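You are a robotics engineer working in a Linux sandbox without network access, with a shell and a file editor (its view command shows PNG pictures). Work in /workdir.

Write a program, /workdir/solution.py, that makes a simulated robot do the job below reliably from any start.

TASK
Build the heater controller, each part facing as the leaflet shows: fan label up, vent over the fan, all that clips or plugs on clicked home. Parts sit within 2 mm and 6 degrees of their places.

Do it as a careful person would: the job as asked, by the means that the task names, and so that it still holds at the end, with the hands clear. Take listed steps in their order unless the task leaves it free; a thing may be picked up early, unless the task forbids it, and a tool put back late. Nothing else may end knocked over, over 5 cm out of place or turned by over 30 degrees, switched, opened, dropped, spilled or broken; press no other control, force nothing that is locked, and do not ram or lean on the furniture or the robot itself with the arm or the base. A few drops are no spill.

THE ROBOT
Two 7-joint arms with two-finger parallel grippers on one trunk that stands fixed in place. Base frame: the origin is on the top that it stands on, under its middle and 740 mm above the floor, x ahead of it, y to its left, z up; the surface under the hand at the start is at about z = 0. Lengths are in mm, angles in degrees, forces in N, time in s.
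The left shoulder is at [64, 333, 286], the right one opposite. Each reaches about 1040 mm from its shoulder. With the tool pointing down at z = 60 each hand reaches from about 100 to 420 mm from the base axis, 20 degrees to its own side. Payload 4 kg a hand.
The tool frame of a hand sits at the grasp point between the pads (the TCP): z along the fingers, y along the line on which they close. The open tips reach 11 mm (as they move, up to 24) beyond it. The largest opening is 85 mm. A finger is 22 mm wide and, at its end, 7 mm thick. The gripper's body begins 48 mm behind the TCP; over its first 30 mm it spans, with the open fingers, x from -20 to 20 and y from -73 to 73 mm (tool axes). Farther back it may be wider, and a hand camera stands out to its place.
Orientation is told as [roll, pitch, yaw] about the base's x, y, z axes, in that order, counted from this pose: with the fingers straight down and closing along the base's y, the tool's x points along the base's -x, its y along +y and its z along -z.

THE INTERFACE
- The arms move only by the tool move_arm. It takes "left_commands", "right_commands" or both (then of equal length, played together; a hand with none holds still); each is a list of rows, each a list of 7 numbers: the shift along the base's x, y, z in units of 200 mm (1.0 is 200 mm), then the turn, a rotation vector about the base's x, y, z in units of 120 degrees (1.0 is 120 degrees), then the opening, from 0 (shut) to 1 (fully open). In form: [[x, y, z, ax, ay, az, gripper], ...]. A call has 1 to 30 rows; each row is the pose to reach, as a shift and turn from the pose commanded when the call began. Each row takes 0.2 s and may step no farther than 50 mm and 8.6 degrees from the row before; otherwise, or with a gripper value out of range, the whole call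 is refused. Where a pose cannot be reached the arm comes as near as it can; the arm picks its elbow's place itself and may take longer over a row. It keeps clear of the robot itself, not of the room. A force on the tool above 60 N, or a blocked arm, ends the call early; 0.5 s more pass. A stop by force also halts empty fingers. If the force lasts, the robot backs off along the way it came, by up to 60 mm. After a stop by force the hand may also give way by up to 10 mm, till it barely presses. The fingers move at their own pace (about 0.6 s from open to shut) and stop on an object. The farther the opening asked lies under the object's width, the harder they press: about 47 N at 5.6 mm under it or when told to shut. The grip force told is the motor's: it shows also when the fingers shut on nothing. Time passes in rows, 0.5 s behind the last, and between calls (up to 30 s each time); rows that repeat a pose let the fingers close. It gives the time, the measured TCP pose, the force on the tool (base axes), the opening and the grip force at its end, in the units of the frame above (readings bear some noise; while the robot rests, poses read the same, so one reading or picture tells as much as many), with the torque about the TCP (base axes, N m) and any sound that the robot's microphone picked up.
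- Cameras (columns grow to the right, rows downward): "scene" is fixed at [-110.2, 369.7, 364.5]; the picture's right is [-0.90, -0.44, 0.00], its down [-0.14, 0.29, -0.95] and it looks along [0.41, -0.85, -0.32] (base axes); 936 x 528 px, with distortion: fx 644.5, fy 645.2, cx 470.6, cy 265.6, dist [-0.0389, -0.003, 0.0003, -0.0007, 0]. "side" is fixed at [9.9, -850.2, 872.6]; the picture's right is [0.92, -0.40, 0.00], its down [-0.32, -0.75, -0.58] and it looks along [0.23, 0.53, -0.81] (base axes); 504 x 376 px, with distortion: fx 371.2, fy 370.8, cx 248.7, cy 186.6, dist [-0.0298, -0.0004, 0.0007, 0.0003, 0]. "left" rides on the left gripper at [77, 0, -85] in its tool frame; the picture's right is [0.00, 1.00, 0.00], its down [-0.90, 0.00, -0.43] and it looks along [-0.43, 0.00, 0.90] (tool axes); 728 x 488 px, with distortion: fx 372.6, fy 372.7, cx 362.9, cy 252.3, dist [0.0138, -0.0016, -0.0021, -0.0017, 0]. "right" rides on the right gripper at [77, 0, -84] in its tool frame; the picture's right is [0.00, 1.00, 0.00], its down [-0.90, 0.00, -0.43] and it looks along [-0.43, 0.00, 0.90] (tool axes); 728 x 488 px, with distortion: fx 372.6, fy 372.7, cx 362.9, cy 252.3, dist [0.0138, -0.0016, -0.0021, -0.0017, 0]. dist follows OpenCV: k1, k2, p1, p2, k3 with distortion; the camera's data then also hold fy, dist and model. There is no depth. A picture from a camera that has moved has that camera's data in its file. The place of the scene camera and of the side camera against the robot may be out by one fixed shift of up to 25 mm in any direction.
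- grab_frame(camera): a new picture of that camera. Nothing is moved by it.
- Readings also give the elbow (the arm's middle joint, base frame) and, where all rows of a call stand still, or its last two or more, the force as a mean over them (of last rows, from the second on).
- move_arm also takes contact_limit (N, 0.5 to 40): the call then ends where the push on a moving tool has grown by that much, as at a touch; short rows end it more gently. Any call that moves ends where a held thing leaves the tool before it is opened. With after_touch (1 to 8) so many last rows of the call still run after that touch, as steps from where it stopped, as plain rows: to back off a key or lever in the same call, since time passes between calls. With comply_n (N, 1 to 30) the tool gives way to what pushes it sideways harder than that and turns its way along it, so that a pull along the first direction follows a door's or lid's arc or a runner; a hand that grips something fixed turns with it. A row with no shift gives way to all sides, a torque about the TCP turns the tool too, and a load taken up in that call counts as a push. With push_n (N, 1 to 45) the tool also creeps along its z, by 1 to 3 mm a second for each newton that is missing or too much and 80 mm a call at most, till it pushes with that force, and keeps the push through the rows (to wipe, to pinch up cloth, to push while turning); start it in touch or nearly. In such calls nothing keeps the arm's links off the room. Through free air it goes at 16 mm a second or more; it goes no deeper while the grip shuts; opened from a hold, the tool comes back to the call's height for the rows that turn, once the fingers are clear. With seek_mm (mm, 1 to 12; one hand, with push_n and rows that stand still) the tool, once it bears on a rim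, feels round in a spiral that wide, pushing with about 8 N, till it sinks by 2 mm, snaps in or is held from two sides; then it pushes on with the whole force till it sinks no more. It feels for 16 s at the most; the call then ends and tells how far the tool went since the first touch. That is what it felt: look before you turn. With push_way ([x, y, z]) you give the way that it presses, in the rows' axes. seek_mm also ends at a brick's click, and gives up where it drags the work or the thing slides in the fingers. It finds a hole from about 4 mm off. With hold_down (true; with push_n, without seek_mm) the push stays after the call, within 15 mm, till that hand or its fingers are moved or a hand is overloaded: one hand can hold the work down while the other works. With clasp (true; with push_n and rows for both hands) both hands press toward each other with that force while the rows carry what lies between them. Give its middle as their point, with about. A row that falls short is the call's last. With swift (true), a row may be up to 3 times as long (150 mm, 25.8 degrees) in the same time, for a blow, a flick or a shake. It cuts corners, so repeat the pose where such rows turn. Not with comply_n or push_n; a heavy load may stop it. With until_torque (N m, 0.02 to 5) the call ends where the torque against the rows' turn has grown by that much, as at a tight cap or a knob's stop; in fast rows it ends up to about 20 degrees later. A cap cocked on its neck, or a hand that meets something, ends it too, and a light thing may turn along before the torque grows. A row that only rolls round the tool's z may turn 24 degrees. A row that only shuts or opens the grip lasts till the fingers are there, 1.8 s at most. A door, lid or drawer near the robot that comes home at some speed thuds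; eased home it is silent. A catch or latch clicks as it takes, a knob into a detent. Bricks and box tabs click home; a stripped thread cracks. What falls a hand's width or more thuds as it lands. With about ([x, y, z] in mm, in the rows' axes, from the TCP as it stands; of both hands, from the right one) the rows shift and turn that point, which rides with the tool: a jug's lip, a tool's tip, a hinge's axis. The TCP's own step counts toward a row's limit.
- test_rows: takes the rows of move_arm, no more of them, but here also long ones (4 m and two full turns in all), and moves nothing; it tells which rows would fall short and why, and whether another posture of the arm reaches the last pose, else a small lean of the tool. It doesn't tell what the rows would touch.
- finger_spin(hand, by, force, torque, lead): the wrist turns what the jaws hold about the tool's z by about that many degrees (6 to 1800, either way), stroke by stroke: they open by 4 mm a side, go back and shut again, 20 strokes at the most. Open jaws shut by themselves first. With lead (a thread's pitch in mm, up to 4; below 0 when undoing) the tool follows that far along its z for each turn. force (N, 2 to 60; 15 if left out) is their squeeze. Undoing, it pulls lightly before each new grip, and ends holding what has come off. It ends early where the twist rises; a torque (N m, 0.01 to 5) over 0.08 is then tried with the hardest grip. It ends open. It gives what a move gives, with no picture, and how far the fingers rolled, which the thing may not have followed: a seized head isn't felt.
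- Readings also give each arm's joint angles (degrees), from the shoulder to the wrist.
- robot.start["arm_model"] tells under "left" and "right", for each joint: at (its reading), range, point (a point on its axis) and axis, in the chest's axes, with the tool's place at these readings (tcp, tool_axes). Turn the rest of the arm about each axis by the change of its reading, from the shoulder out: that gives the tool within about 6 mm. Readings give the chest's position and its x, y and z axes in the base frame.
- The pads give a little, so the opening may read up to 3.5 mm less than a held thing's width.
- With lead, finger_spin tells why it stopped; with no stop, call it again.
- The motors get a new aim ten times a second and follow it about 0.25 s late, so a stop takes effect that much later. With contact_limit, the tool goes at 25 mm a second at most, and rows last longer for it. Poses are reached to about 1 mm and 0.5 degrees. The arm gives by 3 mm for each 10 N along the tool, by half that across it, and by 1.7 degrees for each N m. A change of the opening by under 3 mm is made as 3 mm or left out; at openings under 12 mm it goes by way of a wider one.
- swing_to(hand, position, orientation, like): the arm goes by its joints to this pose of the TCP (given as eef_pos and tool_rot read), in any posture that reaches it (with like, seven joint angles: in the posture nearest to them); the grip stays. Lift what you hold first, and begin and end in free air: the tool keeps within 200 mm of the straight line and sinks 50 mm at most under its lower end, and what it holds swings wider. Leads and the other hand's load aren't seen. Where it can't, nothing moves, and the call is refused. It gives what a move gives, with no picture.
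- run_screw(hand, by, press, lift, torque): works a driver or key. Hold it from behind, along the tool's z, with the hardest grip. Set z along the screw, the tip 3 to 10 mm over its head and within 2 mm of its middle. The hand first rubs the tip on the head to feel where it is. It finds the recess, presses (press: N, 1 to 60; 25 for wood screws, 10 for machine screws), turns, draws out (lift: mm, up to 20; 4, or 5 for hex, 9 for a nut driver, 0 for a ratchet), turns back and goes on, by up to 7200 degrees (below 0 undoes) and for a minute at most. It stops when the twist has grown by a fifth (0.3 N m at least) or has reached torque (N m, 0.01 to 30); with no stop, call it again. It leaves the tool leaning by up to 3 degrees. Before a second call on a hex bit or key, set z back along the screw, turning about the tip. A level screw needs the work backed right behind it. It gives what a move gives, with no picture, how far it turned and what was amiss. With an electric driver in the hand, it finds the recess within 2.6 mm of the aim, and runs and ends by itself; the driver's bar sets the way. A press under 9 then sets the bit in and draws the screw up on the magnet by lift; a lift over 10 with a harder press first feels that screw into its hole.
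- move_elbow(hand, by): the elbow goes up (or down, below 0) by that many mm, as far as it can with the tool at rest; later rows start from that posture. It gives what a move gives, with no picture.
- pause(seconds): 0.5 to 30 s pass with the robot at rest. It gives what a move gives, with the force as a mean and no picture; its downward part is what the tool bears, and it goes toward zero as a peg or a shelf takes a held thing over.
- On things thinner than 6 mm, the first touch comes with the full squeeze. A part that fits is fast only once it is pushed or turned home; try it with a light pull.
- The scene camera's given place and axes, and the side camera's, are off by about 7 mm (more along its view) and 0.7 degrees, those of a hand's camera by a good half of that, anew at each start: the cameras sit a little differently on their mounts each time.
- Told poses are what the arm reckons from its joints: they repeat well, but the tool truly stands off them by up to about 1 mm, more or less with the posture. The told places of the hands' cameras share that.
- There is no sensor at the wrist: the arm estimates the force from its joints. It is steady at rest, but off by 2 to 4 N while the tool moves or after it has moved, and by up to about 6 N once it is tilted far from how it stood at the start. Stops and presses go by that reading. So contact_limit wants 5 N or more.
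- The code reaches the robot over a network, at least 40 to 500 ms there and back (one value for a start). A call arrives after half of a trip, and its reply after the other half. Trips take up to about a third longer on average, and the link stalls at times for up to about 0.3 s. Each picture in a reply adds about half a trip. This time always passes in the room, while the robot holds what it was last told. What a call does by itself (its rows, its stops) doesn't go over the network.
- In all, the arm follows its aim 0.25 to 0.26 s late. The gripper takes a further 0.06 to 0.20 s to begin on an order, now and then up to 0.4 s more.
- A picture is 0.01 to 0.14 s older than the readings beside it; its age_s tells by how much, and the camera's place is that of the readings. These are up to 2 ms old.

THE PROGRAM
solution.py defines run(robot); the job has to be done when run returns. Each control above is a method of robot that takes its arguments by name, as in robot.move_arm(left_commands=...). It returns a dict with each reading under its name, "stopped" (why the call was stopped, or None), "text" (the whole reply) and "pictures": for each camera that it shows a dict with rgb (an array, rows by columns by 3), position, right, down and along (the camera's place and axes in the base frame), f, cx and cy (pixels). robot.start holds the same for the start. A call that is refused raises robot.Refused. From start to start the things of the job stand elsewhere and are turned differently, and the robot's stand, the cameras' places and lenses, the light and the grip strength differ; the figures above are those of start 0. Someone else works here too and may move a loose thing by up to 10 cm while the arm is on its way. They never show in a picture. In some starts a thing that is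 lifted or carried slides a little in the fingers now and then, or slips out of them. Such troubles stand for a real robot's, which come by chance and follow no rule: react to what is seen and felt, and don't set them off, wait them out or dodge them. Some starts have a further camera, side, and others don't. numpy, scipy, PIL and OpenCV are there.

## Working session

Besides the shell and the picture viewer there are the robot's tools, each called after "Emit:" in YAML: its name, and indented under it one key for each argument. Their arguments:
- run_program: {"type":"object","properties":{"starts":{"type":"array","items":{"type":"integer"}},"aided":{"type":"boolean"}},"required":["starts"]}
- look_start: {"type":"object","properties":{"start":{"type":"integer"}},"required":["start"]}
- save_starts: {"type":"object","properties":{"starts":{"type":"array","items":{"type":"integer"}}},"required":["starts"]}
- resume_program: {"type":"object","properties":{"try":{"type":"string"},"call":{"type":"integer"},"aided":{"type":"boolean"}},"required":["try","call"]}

Start 0 reads:
t: 0.0
left_eef_pos: [453.2, -79.1, 305.8]
left_tool_rot: [-0.1, -0.1, 0.0]
left_force: [0.0, 0.0, 0.0]
left_torque: [0.0, 0.0, 0.0]
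left_finger_gap: 85.2
left_grasp_force: 0.1
left_joint angles: [52.8, 36.9, 15.1, 54.9, -9.1, 89.0, 139.5]
left_elbow: [218.0, 131.0, 621.1]
right_eef_pos: [472.6, -613.8, 261.0]
right_tool_rot: [0.0, 0.0, 0.0]
right_force: [0.0, 0.0, 0.0]
right_torque: [0.0, 0.0, 0.0]
right_finger_gap: 85.2
right_grasp_force: 0.0
right_joint angles: [-17.9, 29.3, 27.6, 78.6, -13.5, 75.4, -134.1]
right_elbow: [256.2, -400.1, 650.9]
chest position: [-0.1, -0.1, 285.7]
chest axes: [[1.0, -0.0004, 0.0], [0.0004, 1.0, 0.0], [0.0, 0.0, 1.0]]
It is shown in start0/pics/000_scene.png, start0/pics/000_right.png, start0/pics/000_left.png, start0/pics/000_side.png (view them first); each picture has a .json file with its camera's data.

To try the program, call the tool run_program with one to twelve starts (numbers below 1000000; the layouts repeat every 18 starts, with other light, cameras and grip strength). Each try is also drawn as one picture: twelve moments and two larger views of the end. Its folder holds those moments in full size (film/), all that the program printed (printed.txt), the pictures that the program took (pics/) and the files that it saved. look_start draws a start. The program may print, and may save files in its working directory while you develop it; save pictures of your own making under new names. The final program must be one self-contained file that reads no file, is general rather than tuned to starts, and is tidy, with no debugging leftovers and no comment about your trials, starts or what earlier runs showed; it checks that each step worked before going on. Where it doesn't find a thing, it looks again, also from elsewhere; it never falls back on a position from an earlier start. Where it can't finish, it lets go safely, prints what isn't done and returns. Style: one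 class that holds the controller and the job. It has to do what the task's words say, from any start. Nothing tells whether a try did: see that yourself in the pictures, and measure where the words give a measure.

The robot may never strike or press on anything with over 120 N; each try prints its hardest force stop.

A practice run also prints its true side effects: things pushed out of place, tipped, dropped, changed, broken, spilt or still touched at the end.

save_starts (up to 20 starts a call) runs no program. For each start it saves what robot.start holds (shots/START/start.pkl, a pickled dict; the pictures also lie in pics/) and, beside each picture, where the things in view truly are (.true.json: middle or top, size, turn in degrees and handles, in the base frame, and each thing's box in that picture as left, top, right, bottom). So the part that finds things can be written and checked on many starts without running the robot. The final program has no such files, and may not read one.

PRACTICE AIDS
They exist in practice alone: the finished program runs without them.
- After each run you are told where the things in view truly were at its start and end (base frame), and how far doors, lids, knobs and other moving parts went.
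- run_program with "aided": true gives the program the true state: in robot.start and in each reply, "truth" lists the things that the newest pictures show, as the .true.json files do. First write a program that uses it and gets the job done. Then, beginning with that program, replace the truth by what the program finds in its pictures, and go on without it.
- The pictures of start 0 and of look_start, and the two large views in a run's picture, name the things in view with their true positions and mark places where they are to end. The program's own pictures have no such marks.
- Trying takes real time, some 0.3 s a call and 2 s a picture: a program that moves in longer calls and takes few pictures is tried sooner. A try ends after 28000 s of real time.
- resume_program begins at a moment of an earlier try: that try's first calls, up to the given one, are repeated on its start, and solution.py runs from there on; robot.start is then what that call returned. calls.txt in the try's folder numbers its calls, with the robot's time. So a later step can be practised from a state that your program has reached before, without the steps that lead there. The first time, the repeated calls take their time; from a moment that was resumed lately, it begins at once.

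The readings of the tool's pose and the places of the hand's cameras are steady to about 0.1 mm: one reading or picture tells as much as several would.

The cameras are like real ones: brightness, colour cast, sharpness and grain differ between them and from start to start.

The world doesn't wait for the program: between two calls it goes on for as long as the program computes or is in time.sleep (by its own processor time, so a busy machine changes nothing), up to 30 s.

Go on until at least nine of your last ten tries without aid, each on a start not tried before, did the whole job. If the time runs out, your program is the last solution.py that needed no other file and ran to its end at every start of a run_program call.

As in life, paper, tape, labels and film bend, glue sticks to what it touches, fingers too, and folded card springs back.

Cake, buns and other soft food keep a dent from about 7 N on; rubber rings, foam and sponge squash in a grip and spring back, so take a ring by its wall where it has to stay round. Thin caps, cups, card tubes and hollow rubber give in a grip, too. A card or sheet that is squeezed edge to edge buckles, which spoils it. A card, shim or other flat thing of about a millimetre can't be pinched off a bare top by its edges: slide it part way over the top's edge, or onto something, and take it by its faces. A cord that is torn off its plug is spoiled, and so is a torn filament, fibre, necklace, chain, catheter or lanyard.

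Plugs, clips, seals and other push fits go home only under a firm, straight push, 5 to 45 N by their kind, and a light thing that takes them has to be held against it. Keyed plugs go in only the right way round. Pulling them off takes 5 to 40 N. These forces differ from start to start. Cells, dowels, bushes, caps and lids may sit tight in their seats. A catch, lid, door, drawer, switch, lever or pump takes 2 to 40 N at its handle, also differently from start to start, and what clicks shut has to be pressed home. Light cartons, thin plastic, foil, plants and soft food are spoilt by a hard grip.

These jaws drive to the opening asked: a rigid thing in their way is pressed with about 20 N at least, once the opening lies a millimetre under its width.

```bash
cd /workdir; ls -laR . | head -50; cat start0/pics/*.json; nproc; free -g; python3 -c "import cv2,scipy,numpy;print(cv2.__version__,scipy.__version__,numpy.__version__)"; pip list 2>/dev/null
```

```text
.:
total 16
drwxr-xr-x  4 agent agent 4096 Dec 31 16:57 .
drwxr-xr-x 22 root  root  4096 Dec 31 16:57 ..
drwxr-xr-x  2 agent agent 4096 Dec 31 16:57 pics
drwxr-xr-x  3 agent agent 4096 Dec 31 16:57 start0

./pics:
total 8
drwxr-xr-x 2 agent agent 4096 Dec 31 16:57 .
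drwxr-xr-x 4 agent agent 4096 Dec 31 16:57 ..

./start0:
total 12
drwxr-xr-x 3 agent agent 4096 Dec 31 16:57 .
drwxr-xr-x 4 agent agent 4096 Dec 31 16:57 ..
drwxr-xr-x 2 agent agent 4096 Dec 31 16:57 pics

./start0/pics:
total 2068
drwxr-xr-x 2 agent agent   4096 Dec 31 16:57 .
drwxr-xr-x 3 agent agent   4096 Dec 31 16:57 ..
-rw-r--r-- 1 agent agent    272 Jan  1  1970 000_left.json
-rw-r--r-- 1 agent agent 533413 Jan  1  1970 000_left.png
-rw-r--r-- 1 agent agent    275 Jan  1  1970 000_right.json
-rw-r--r-- 1 agent agent 490766 Jan  1  1970 000_right.png
-rw-r--r-- 1 agent agent    276 Jan  1  1970 000_scene.json
-rw-r--r-- 1 agent agent 787844 Jan  1  1970 000_scene.png
-rw-r--r-- 1 agent agent    273 Jan  1  1970 000_side.json
-rw-r--r-- 1 agent agent 270849 Jan  1  1970 000_side.png
{"position": [376.3, -79.5, 390.0], "right": [0.0009, 1.0, -0.0028], "down": [0.9016, 0.0004, 0.4325], "along": [0.4325, -0.0028, -0.9016], "f": 372.6, "cx": 362.9, "cy": 252.3, "fy": 372.7, "dist": [0.0138, -0.0016, -0.0021, -0.0017, 0], "model": "radial", "age_s": 0.04}{"position": [395.7, -615.4, 345.7], "right": [-0.0002, 1.0, -0.0011], "down": [0.9022, 0.0007, 0.4313], "along": [0.4313, -0.0009, -0.9022], "f": 372.6, "cx": 362.9, "cy": 252.3, "fy": 372.7, "dist": [0.0138, -0.0016, -0.0021, -0.0017, 0], "model": "radial", "age_s": 0.049}{"position": [-110.2, 369.7, 364.5], "right": [-0.8999, -0.4362, 0.0], "down": [-0.1395, 0.2877, -0.9475], "along": [0.4133, -0.8526, -0.3197], "f": 644.5, "cx": 470.6, "cy": 265.6, "fy": 645.2, "dist": [-0.0389, -0.003, 0.0003, -0.0007, 0], "model": "radial", "age_s": 0.092}{"position": [9.9, -850.2, 872.6], "right": [0.9171, -0.3987, 0.0], "down": [-0.3247, -0.7469, -0.5803], "along": [0.2314, 0.5321, -0.8144], "f": 371.2, "cx": 248.7, "cy": 186.6,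 "fy": 370.8, "dist": [-0.0298, -0.0004, 0.0007, 0.0003, 0], "model": "radial", "age_s": 0.082}2
               total        used        free      shared  buff/cache   available
Mem:               3           0           3           0           0           3
Swap:              0           0           0
4.12.0 1.16.1 2.3.5
```

View /workdir/start0/pics/000_scene.png

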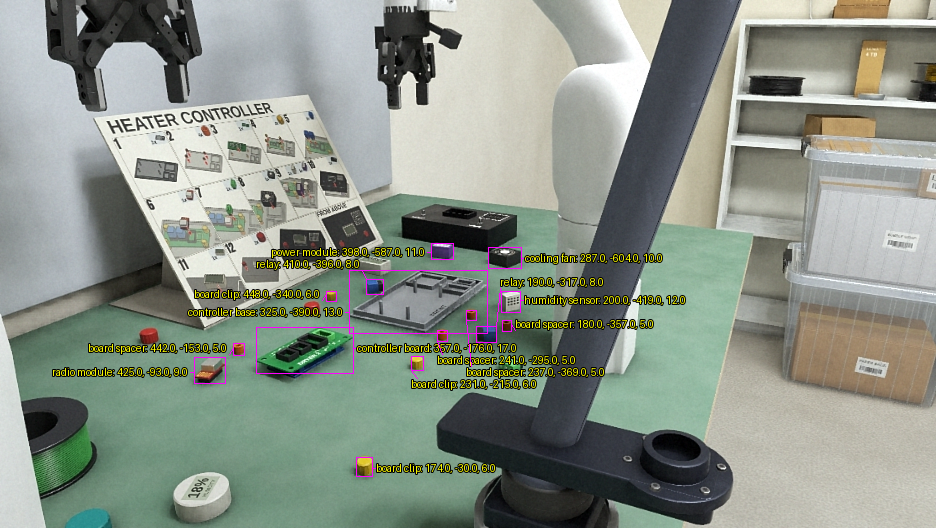

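View /workdir/start0/pics/000_right.png

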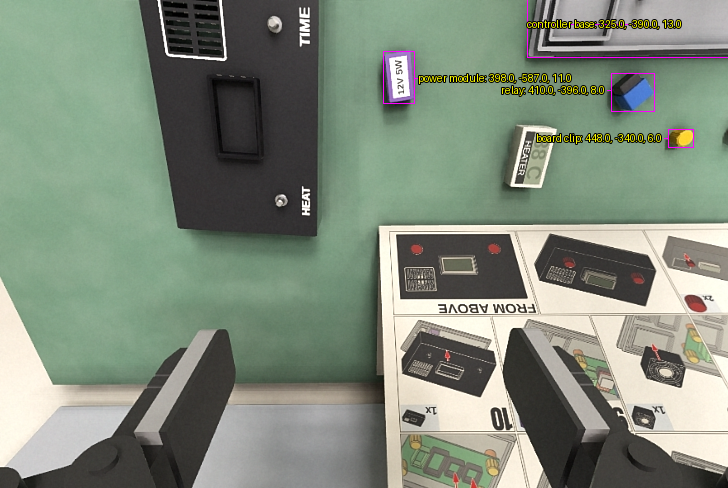

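View /workdir/start0/pics/000_left.png

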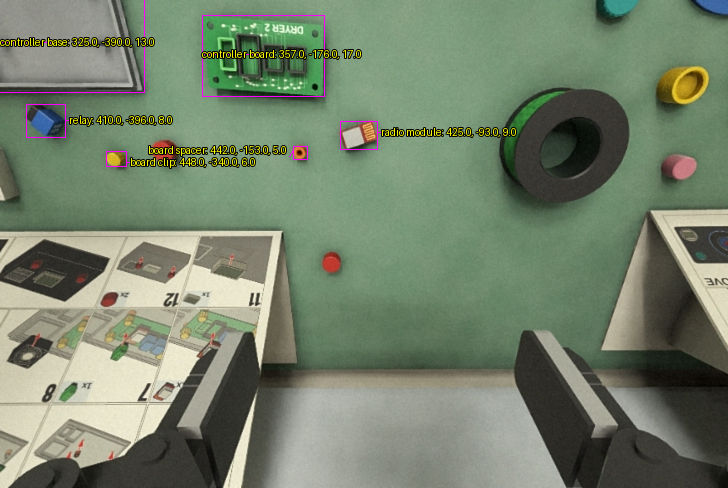

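View /workdir/start0/pics/000_side.png

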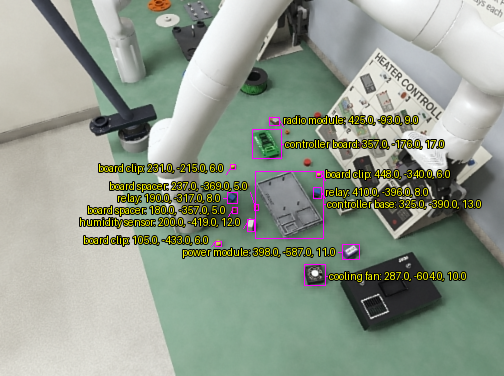

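Emit:
save_starts:
  starts: [0,1,2,3,4,5,6,7,8,9,10,11,12,13,14,15,16,17]

```text
shots/0: start.pkl, pics/000_scene.true.json, pics/000_right.true.json, pics/000_left.true.json, pics/000_side.true.json
shots/1: start.pkl, pics/000_scene.true.json, pics/000_right.true.json, pics/000_left.true.json, pics/000_side.true.json
shots/2: start.pkl, pics/000_scene.true.json, pics/000_right.true.json, pics/000_left.true.json, pics/000_side.true.json
shots/3: start.pkl, pics/000_scene.true.json, pics/000_right.true.json, pics/000_left.true.json, pics/000_side.true.json
shots/4: start.pkl, pics/000_scene.true.json, pics/000_right.true.json, pics/000_left.true.json, pics/000_side.true.json
shots/5: start.pkl, pics/000_scene.true.json, pics/000_right.true.json, pics/000_left.true.json, pics/000_side.true.json
shots/6: start.pkl, pics/000_scene.true.json, pics/000_right.true.json, pics/000_left.true.json, pics/000_side.true.json
shots/7: start.pkl, pics/000_scene.true.json, pics/000_right.true.json, pics/000_left.true.json, pics/000_side.true.json
shots/8: start.pkl, pics/000_scene.true.json, pics/000_right.true.json, pics/000_left.true.json, pics/000_side.true.json
shots/9: start.pkl, pics/000_scene.true.json, pics/000_right.true.json, pics/000_left.true.json, pics/000_side.true.json
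shots/10: start.pkl, pics/000_scene.true.json, pics/000_right.true.json, pics/000_left.true.json, pics/000_side.true.json
shots/11: start.pkl, pics/000_scene.true.json, pics/000_right.true.json, pics/000_left.true.json, pics/000_side.true.json
shots/12: start.pkl, pics/000_scene.true.json, pics/000_right.true.json, pics/000_left.true.json, pics/000_side.true.json
shots/13: start.pkl, pics/000_scene.true.json, pics/000_right.true.json, pics/000_left.true.json, pics/000_side.true.json
shots/14: start.pkl, pics/000_scene.true.json, pics/000_right.true.json, pics/000_left.true.json, pics/000_side.true.json
shots/15: start.pkl, pics/000_scene.true.json, pics/000_right.true.json, pics/000_left.true.json, pics/000_side.true.json
shots/16: start.pkl, pics/000_scene.true.json, pics/000_right.true.json, pics/000_left.true.json, pics/000_side.true.json
shots/17: start.pkl, pics/000_scene.true.json, pics/000_right.true.json, pics/000_left.true.json, pics/000_side.true.json
```

```bash
cd /workdir; ls -R shots/0; for c in scene right left side; do cat shots/0/pics/000_$c.true.json; echo; echo; done; python3 -c "
import pickle
d=pickle.load(open('shots/0/start.pkl','rb'))
for k,v in d.items():
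    if k=='pictures':
        for c,p in v.items(): print(c,{a:(b if a!='rgb' else b.shape) for a,b in p.items()})
    else: print(k,v)
"
```

```text
shots/0:
pics
start.pkl

shots/0/pics:
000_left.json
000_left.png
000_left.true.json
000_right.json
000_right.png
000_right.true.json
000_scene.json
000_scene.png
000_scene.true.json
000_side.json
000_side.png
000_side.true.json
{"time_s": 0.0, "things": [{"name": "controller base", "centre": [325.0, -390.0, 13.0], "size": [187.0, 119.0, 25.0], "yaw": -90.0, "tilt": 0, "foot_top_z": [0.0, 25.0], "box": [349, 270, 487, 333]}, {"name": "controller board", "centre": [357.0, -176.0, 17.0], "size": [104.0, 56.0, 9.0], "yaw": -94.0, "tilt": 0, "foot_top_z": [13.0, 22.0], "box": [256, 327, 353, 373]}, {"name": "cooling fan", "centre": [287.0, -604.0, 10.0], "size": [40.0, 40.0, 20.0], "yaw": 165.0, "tilt": 0, "foot_top_z": [0.0, 20.0], "box": [488, 247, 521, 268]}, {"name": "power module", "centre": [398.0, -587.0, 11.0], "size": [20.0, 34.0, 21.0], "yaw": 98.0, "tilt": 0, "foot_top_z": [0.0, 21.0], "box": [431, 243, 453, 259]}, {"name": "humidity sensor", "centre": [200.0, -419.0, 12.0], "size": [13.0, 24.0, 24.0], "yaw": 145.0, "tilt": 0, "foot_top_z": [0.0, 24.0], "box": [501, 291, 520, 312]}, {"name": "board spacer", "centre": [180.0, -357.0, 5.0], "size": [12.0, 12.0, 10.0], "yaw": -125.0, "tilt": 0, "foot_top_z": [0.0, 10.0], "box": [502, 320, 511, 331]}, {"name": "board spacer", "centre": [241.0, -295.0, 5.0], "size": [12.0, 12.0, 10.0], "yaw": 35.0, "tilt": 0, "foot_top_z": [0.0, 10.0], "box": [437, 330, 447, 341]}, {"name": "board spacer", "centre": [442.0, -153.0, 5.0], "size": [12.0, 12.0, 10.0], "yaw": 76.0, "tilt": 0, "foot_top_z": [0.0, 10.0], "box": [233, 343, 244, 355]}, {"name": "board spacer", "centre": [237.0,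 -369.0, 5.0], "size": [12.0, 12.0, 10.0], "yaw": -38.0, "tilt": 0, "foot_top_z": [0.0, 10.0], "box": [466, 310, 476, 320]}, {"name": "board clip", "centre": [105.0, -433.0, 6.0], "size": [13.0, 13.0, 12.0], "yaw": 68.0, "tilt": 0, "foot_top_z": [0.0, 12.0]}, {"name": "board clip", "centre": [174.0, -30.0, 6.0], "size": [13.0, 13.0, 12.0], "yaw": 100.0, "tilt": 0, "foot_top_z": [0.0, 12.0], "box": [356, 457, 372, 476]}, {"name": "board clip", "centre": [231.0, -215.0, 6.0], "size": [13.0, 13.0, 12.0], "yaw": -161.0, "tilt": 0, "foot_top_z": [0.0, 12.0], "box": [411, 356, 423, 370]}, {"name": "board clip", "centre": [448.0, -340.0, 6.0], "size": [13.0, 13.0, 12.0], "yaw": -82.0, "tilt": 0, "foot_top_z": [0.0, 12.0], "box": [326, 291, 336, 301]}, {"name": "relay", "centre": [190.0, -317.0, 8.0], "size": [16.0, 19.0, 22.0], "yaw": 30.0, "tilt": 90, "foot_top_z": [0.0, 16.0], "box": [476, 326, 496, 342]}, {"name": "relay", "centre": [410.0, -396.0, 8.0], "size": [16.0, 19.0, 22.0], "yaw": -135.0, "tilt": 90, "foot_top_z": [0.0, 16.0], "box": [366, 279, 383, 294]}, {"name": "radio module", "centre": [425.0, -93.0, 9.0], "size": [18.0, 34.0, 17.0], "yaw": 17.0, "tilt": 0, "foot_top_z": [0.0, 17.0], "box": [194, 357, 225, 383]}]}

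{"time_s": 0.0, "things": [{"name": "controller base", "centre": [325.0, -390.0, 13.0], "size": [187.0, 119.0, 25.0], "yaw": -90.0, "tilt": 0, "foot_top_z": [0.0, 25.0], "box": [527, -3, 744, 57]}, {"name": "controller board", "centre": [357.0, -176.0, 17.0], "size": [104.0, 56.0, 9.0], "yaw": -94.0, "tilt": 0, "foot_top_z": [13.0, 22.0]}, {"name": "cooling fan", "centre": [287.0, -604.0, 10.0], "size": [40.0, 40.0, 20.0], "yaw": 165.0, "tilt": 0, "foot_top_z": [0.0, 20.0]}, {"name": "power module", "centre": [398.0, -587.0, 11.0], "size": [20.0, 34.0, 21.0], "yaw": 98.0, "tilt": 0, "foot_top_z": [0.0, 21.0], "box": [383, 51, 414, 103]}, {"name": "humidity sensor", "centre": [200.0, -419.0, 12.0], "size": [13.0, 24.0, 24.0], "yaw": 145.0, "tilt": 0, "foot_top_z": [0.0, 24.0]}, {"name": "board spacer", "centre": [180.0, -357.0, 5.0], "size": [12.0, 12.0, 10.0], "yaw": -125.0, "tilt": 0, "foot_top_z": [0.0, 10.0]}, {"name": "board spacer", "centre": [241.0, -295.0, 5.0], "size": [12.0, 12.0, 10.0], "yaw": 35.0, "tilt": 0, "foot_top_z": [0.0, 10.0]}, {"name": "board spacer", "centre": [442.0, -153.0, 5.0], "size": [12.0, 12.0, 10.0], "yaw": 76.0, "tilt": 0, "foot_top_z": [0.0, 10.0]}, {"name": "board spacer", "centre": [237.0, -369.0, 5.0], "size": [12.0, 12.0, 10.0], "yaw": -38.0, "tilt": 0, "foot_top_z": [0.0, 10.0]}, {"name": "board clip", "centre": [105.0, -433.0, 6.0], "size": [13.0, 13.0, 12.0], "yaw": 68.0, "tilt": 0, "foot_top_z": [0.0, 12.0]}, {"name": "board clip", "centre": [174.0, -30.0, 6.0], "size": [13.0, 13.0, 12.0], "yaw": 100.0, "tilt": 0, "foot_top_z": [0.0, 12.0]}, {"name": "board clip", "centre": [231.0, -215.0, 6.0], "size": [13.0, 13.0, 12.0], "yaw": -161.0, "tilt": 0, "foot_top_z": [0.0, 12.0]}, {"name": "board clip", "centre": [448.0, -340.0, 6.0],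 "size": [13.0, 13.0, 12.0], "yaw": -82.0, "tilt": 0, "foot_top_z": [0.0, 12.0], "box": [668, 129, 693, 147]}, {"name": "relay", "centre": [190.0, -317.0, 8.0], "size": [16.0, 19.0, 22.0], "yaw": 30.0, "tilt": 90, "foot_top_z": [0.0, 16.0]}, {"name": "relay", "centre": [410.0, -396.0, 8.0], "size": [16.0, 19.0, 22.0], "yaw": -135.0, "tilt": 90, "foot_top_z": [0.0, 16.0], "box": [611, 73, 654, 111]}, {"name": "radio module", "centre": [425.0, -93.0, 9.0], "size": [18.0, 34.0, 17.0], "yaw": 17.0, "tilt": 0, "foot_top_z": [0.0, 17.0]}]}

{"time_s": 0.0, "things": [{"name": "controller base", "centre": [325.0, -390.0, 13.0], "size": [187.0, 119.0, 25.0], "yaw": -90.0, "tilt": 0, "foot_top_z": [0.0, 25.0], "box": [-22, -5, 144, 92]}, {"name": "controller board", "centre": [357.0, -176.0, 17.0], "size": [104.0, 56.0, 9.0], "yaw": -94.0, "tilt": 0, "foot_top_z": [13.0, 22.0], "box": [202, 15, 324, 96]}, {"name": "cooling fan", "centre": [287.0, -604.0, 10.0], "size": [40.0, 40.0, 20.0], "yaw": 165.0, "tilt": 0, "foot_top_z": [0.0, 20.0]}, {"name": "power module", "centre": [398.0, -587.0, 11.0], "size": [20.0, 34.0, 21.0], "yaw": 98.0, "tilt": 0, "foot_top_z": [0.0, 21.0]}, {"name": "humidity sensor", "centre": [200.0, -419.0, 12.0], "size": [13.0, 24.0, 24.0], "yaw": 145.0, "tilt": 0, "foot_top_z": [0.0, 24.0]}, {"name": "board spacer", "centre": [180.0, -357.0, 5.0], "size": [12.0, 12.0, 10.0], "yaw": -125.0, "tilt": 0, "foot_top_z": [0.0, 10.0]}, {"name": "board spacer", "centre": [241.0, -295.0, 5.0], "size": [12.0, 12.0, 10.0], "yaw": 35.0, "tilt": 0, "foot_top_z": [0.0, 10.0]}, {"name": "board spacer", "centre": [442.0, -153.0, 5.0], "size": [12.0, 12.0, 10.0], "yaw": 76.0, "tilt": 0, "foot_top_z": [0.0, 10.0], "box": [293, 146, 307, 159]}, {"name": "board spacer", "centre":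 [237.0, -369.0, 5.0], "size": [12.0, 12.0, 10.0], "yaw": -38.0, "tilt": 0, "foot_top_z": [0.0, 10.0]}, {"name": "board clip", "centre": [105.0, -433.0, 6.0], "size": [13.0, 13.0, 12.0], "yaw": 68.0, "tilt": 0, "foot_top_z": [0.0, 12.0]}, {"name": "board clip", "centre": [174.0, -30.0, 6.0], "size": [13.0, 13.0, 12.0], "yaw": 100.0, "tilt": 0, "foot_top_z": [0.0, 12.0]}, {"name": "board clip", "centre": [231.0, -215.0, 6.0], "size": [13.0, 13.0, 12.0], "yaw": -161.0, "tilt": 0, "foot_top_z": [0.0, 12.0]}, {"name": "board clip", "centre": [448.0, -340.0, 6.0], "size": [13.0, 13.0, 12.0], "yaw": -82.0, "tilt": 0, "foot_top_z": [0.0, 12.0], "box": [106, 151, 126, 166]}, {"name": "relay", "centre": [190.0, -317.0, 8.0], "size": [16.0, 19.0, 22.0], "yaw": 30.0, "tilt": 90, "foot_top_z": [0.0, 16.0]}, {"name": "relay", "centre": [410.0, -396.0, 8.0], "size": [16.0, 19.0, 22.0], "yaw": -135.0, "tilt": 90, "foot_top_z": [0.0, 16.0], "box": [26, 104, 65, 137]}, {"name": "radio module", "centre": [425.0, -93.0, 9.0], "size": [18.0, 34.0, 17.0], "yaw": 17.0, "tilt": 0, "foot_top_z": [0.0, 17.0], "box": [340, 121, 377, 149]}]}

{"time_s": 0.0, "things": [{"name": "controller base", "centre": [325.0, -390.0, 13.0], "size": [187.0, 119.0, 25.0], "yaw": -90.0, "tilt": 0, "foot_top_z": [0.0, 25.0], "box": [255, 171, 323, 238]}, {"name": "controller board", "centre": [357.0, -176.0, 17.0], "size": [104.0, 56.0, 9.0], "yaw": -94.0, "tilt": 0, "foot_top_z": [13.0, 22.0], "box": [252, 129, 281, 158]}, {"name": "cooling fan", "centre": [287.0, -604.0, 10.0], "size": [40.0, 40.0, 20.0], "yaw": 165.0, "tilt": 0, "foot_top_z": [0.0, 20.0], "box": [304, 264, 325, 285]}, {"name": "power module", "centre": [398.0, -587.0, 11.0], "size": [20.0, 34.0, 21.0], "yaw": 98.0, "tilt": 0, "foot_top_z": [0.0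, 21.0], "box": [342, 244, 359, 259]}, {"name": "humidity sensor", "centre": [200.0, -419.0, 12.0], "size": [13.0, 24.0, 24.0], "yaw": 145.0, "tilt": 0, "foot_top_z": [0.0, 24.0], "box": [247, 219, 254, 231]}, {"name": "board spacer", "centre": [180.0, -357.0, 5.0], "size": [12.0, 12.0, 10.0], "yaw": -125.0, "tilt": 0, "foot_top_z": [0.0, 10.0], "box": [232, 207, 237, 213]}, {"name": "board spacer", "centre": [241.0, -295.0, 5.0], "size": [12.0, 12.0, 10.0], "yaw": 35.0, "tilt": 0, "foot_top_z": [0.0, 10.0]}, {"name": "board spacer", "centre": [442.0, -153.0, 5.0], "size": [12.0, 12.0, 10.0], "yaw": 76.0, "tilt": 0, "foot_top_z": [0.0, 10.0]}, {"name": "board spacer", "centre": [237.0, -369.0, 5.0], "size": [12.0, 12.0, 10.0], "yaw": -38.0, "tilt": 0, "foot_top_z": [0.0, 10.0], "box": [254, 204, 258, 210]}, {"name": "board clip", "centre": [105.0, -433.0, 6.0], "size": [13.0, 13.0, 12.0], "yaw": 68.0, "tilt": 0, "foot_top_z": [0.0, 12.0], "box": [215, 241, 221, 246]}, {"name": "board clip", "centre": [174.0, -30.0, 6.0], "size": [13.0, 13.0, 12.0], "yaw": 100.0, "tilt": 0, "foot_top_z": [0.0, 12.0]}, {"name": "board clip", "centre": [231.0, -215.0, 6.0], "size": [13.0, 13.0, 12.0], "yaw": -161.0, "tilt": 0, "foot_top_z": [0.0, 12.0], "box": [230, 164, 235, 169]}, {"name": "board clip", "centre": [448.0, -340.0, 6.0], "size": [13.0, 13.0, 12.0], "yaw": -82.0, "tilt": 0, "foot_top_z": [0.0, 12.0], "box": [316, 172, 321, 177]}, {"name": "relay", "centre": [190.0, -317.0, 8.0], "size": [16.0, 19.0, 22.0], "yaw": 30.0, "tilt": 90, "foot_top_z": [0.0, 16.0], "box": [227, 192, 237, 203]}, {"name": "relay", "centre": [410.0, -396.0, 8.0], "size": [16.0, 19.0, 22.0], "yaw": -135.0, "tilt": 90, "foot_top_z": [0.0, 16.0], "box": [313, 187, 321, 198]}, {"name": "radio module", "centre":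 [425.0, -93.0, 9.0], "size": [18.0, 34.0, 17.0], "yaw": 17.0, "tilt": 0, "foot_top_z": [0.0, 17.0], "box": [269, 117, 279, 125]}]}

stopped None
text t: 0.0
left_eef_pos: [453.2, -79.1, 305.8]
left_tool_rot: [-0.1, -0.1, 0.0]
left_force: [0.0, 0.0, 0.0]
left_torque: [0.0, 0.0, 0.0]
left_finger_gap: 85.2
left_grasp_force: 0.1
left_joint angles: [52.8, 36.9, 15.1, 54.9, -9.1, 89.0, 139.5]
left_elbow: [218.0, 131.0, 621.1]
right_eef_pos: [472.6, -613.8, 261.0]
right_tool_rot: [0.0, 0.0, 0.0]
right_force: [0.0, 0.0, 0.0]
right_torque: [0.0, 0.0, 0.0]
right_finger_gap: 85.2
right_grasp_force: 0.0
right_joint angles: [-17.9, 29.3, 27.6, 78.6, -13.5, 75.4, -134.1]
right_elbow: [256.2, -400.1, 650.9]
chest position: [-0.1, -0.1, 285.7]
chest axes: [[1.0, -0.0004, 0.0], [0.0004, 1.0, 0.0], [0.0, 0.0, 1.0]]
t 0.0
left_eef_pos [453.2, -79.1, 305.8]
left_tool_rot [-0.1, -0.1, 0.0]
left_force [0.0, 0.0, 0.0]
left_torque [0.0, 0.0, 0.0]
left_finger_gap 85.2
left_grasp_force 0.1
left_joint angles [52.8, 36.9, 15.1, 54.9, -9.1, 89.0, 139.5]
left_elbow [218.0, 131.0, 621.1]
right_eef_pos [472.6, -613.8, 261.0]
right_tool_rot [0.0, 0.0, 0.0]
right_force [0.0, 0.0, 0.0]
right_torque [0.0, 0.0, 0.0]
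right_finger_gap 85.2
right_grasp_force 0.0
right_joint angles [-17.9, 29.3, 27.6, 78.6, -13.5, 75.4, -134.1]
right_elbow [256.2, -400.1, 650.9]
chest position [-0.1, -0.1, 285.7]
chest axes [[1.0, -0.0004, 0.0], [0.0004, 1.0, 0.0], [0.0, 0.0, 1.0]]
scene {'position': array([-110.2,  369.7,  364.5]), 'right': array([-0.8999, -0.4362,  0.    ]), 'down': array([-0.1395,  0.2877, -0.9475]), 'along': array([ 0.4133, -0.8526, -0.3197]), 'f': 644.5, 'cx': 470.6, 'cy': 265.6, 'fy': 645.2, 'dist': array([-0.0389, -0.003 ,  0.0003, -0.0007,  0.    ]), 'model': 'radial', 'age_s': 0.092, 'rgb': (528, 936, 3)}
right {'position': array([ 395.7, -615.4,  345.7]), 'right': array([-2.0e-04,  1.0e+00, -1.1e-03]), 'down': array([9.022e-01, 7.000e-04, 4.313e-01]), 'along': array([ 4.313e-01, -9.000e-04, -9.022e-01]), 'f': 372.6, 'cx': 362.9, 'cy': 252.3, 'fy': 372.7, 'dist': array([ 0.0138, -0.0016, -0.0021, -0.0017,  0.    ]), 'model': 'radial', 'age_s': 0.049, 'rgb': (488, 728, 3)}
left {'position': array([376.3, -79.5, 390. ]), 'right': array([ 9.0e-04,  1.0e+00, -2.8e-03]), 'down': array([9.016e-01, 4.000e-04, 4.325e-01]), 'along': array([ 0.4325, -0.0028, -0.9016]), 'f': 372.6, 'cx': 362.9, 'cy': 252.3, 'fy': 372.7, 'dist': array([ 0.0138, -0.0016, -0.0021, -0.0017,  0.    ]), 'model': 'radial', 'age_s': 0.04, 'rgb': (488, 728, 3)}
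side {'position': array([   9.9, -850.2,  872.6]), 'right': array([ 0.9171, -0.3987,  0.    ]), 'down': array([-0.3247, -0.7469, -0.5803]), 'along': array([ 0.2314,  0.5321, -0.8144]), 'f': 371.2, 'cx': 248.7, 'cy': 186.6, 'fy': 370.8, 'dist': array([-0.0298, -0.0004,  0.0007,  0.0003,  0.    ]), 'model': 'radial', 'age_s': 0.082, 'rgb': (376, 504, 3)}
arm_model {'left': {'at': [52.83, 36.93, 15.13, 54.9, -9.06, 88.98, 139.52], 'range': [[-175.0, 175.0], [-126.0, 126.0], [-175.0, 175.0], [2.0, 145.0], [-175.0, 175.0], [-117.0, 117.0], [-175.0, 175.0]], 'point': [[60.0, 330.0, -128.3], [64.3, 333.2, 0.0], [145.7, 236.4, 168.2], [218.0, 130.9, 335.4], [372.4, -9.2, 331.3], [452.8, -78.2, 329.7], [453.0, -78.7, 162.2]], 'axis': [[0.0, 0.0, -1.0], [0.7968, 0.6042, 0.0], [0.363, -0.4788, 0.7994], [0.6432, 0.7495, 0.1568], [0.7603, -0.6494, -0.0149], [0.6494, 0.7604, -0.0007], [0.0016, -0.0024, -1.0]], 'slides': [False, False, False, False, False, False, False], 'tcp': [453.2, -79.0, 20.2], 'tool_axes': [[-1.0, 0.0003, -0.0016], [0.0003, 1.0, -0.0024], [0.0016, -0.0024, -1.0]]}, 'right': {'at': [-17.86, 29.3, 27.63, 78.57, -13.55, 75.35, -134.09], 'range': [[-175.0, 175.0], [-126.0, 126.0], [-175.0, 175.0], [2.0, 145.0], [-175.0, 175.0], [-117.0, 117.0], [-175.0, 175.0]], 'point': [[60.0, -330.0, -128.3], [58.4, -335.1, 0.0], [154.4, -372.8, 183.5], [256.6, -399.8, 365.5], [401.2, -540.0, 311.5], [472.7, -613.4, 284.8], [472.8, -613.4, 117.4]], 'axis': [[0.0, 0.0, 1.0], [0.3068, 0.9518, 0.0], [-0.4658, 0.1501, -0.8721], [0.6567, 0.7192, -0.2269], [-0.6737, 0.6947, 0.2522], [0.7178, 0.6962, -0.0002], [-0.0004, 0.0007, 1.0]], 'slides': [False, False, False, False, False, False, False], 'tcp': [472.9, -613.5, -24.7], 'tool_axes': [[-1.0, -0.0007, -0.0004], [-0.0007, 1.0, -0.0007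], [0.0004, -0.0007, -1.0]]}}
```

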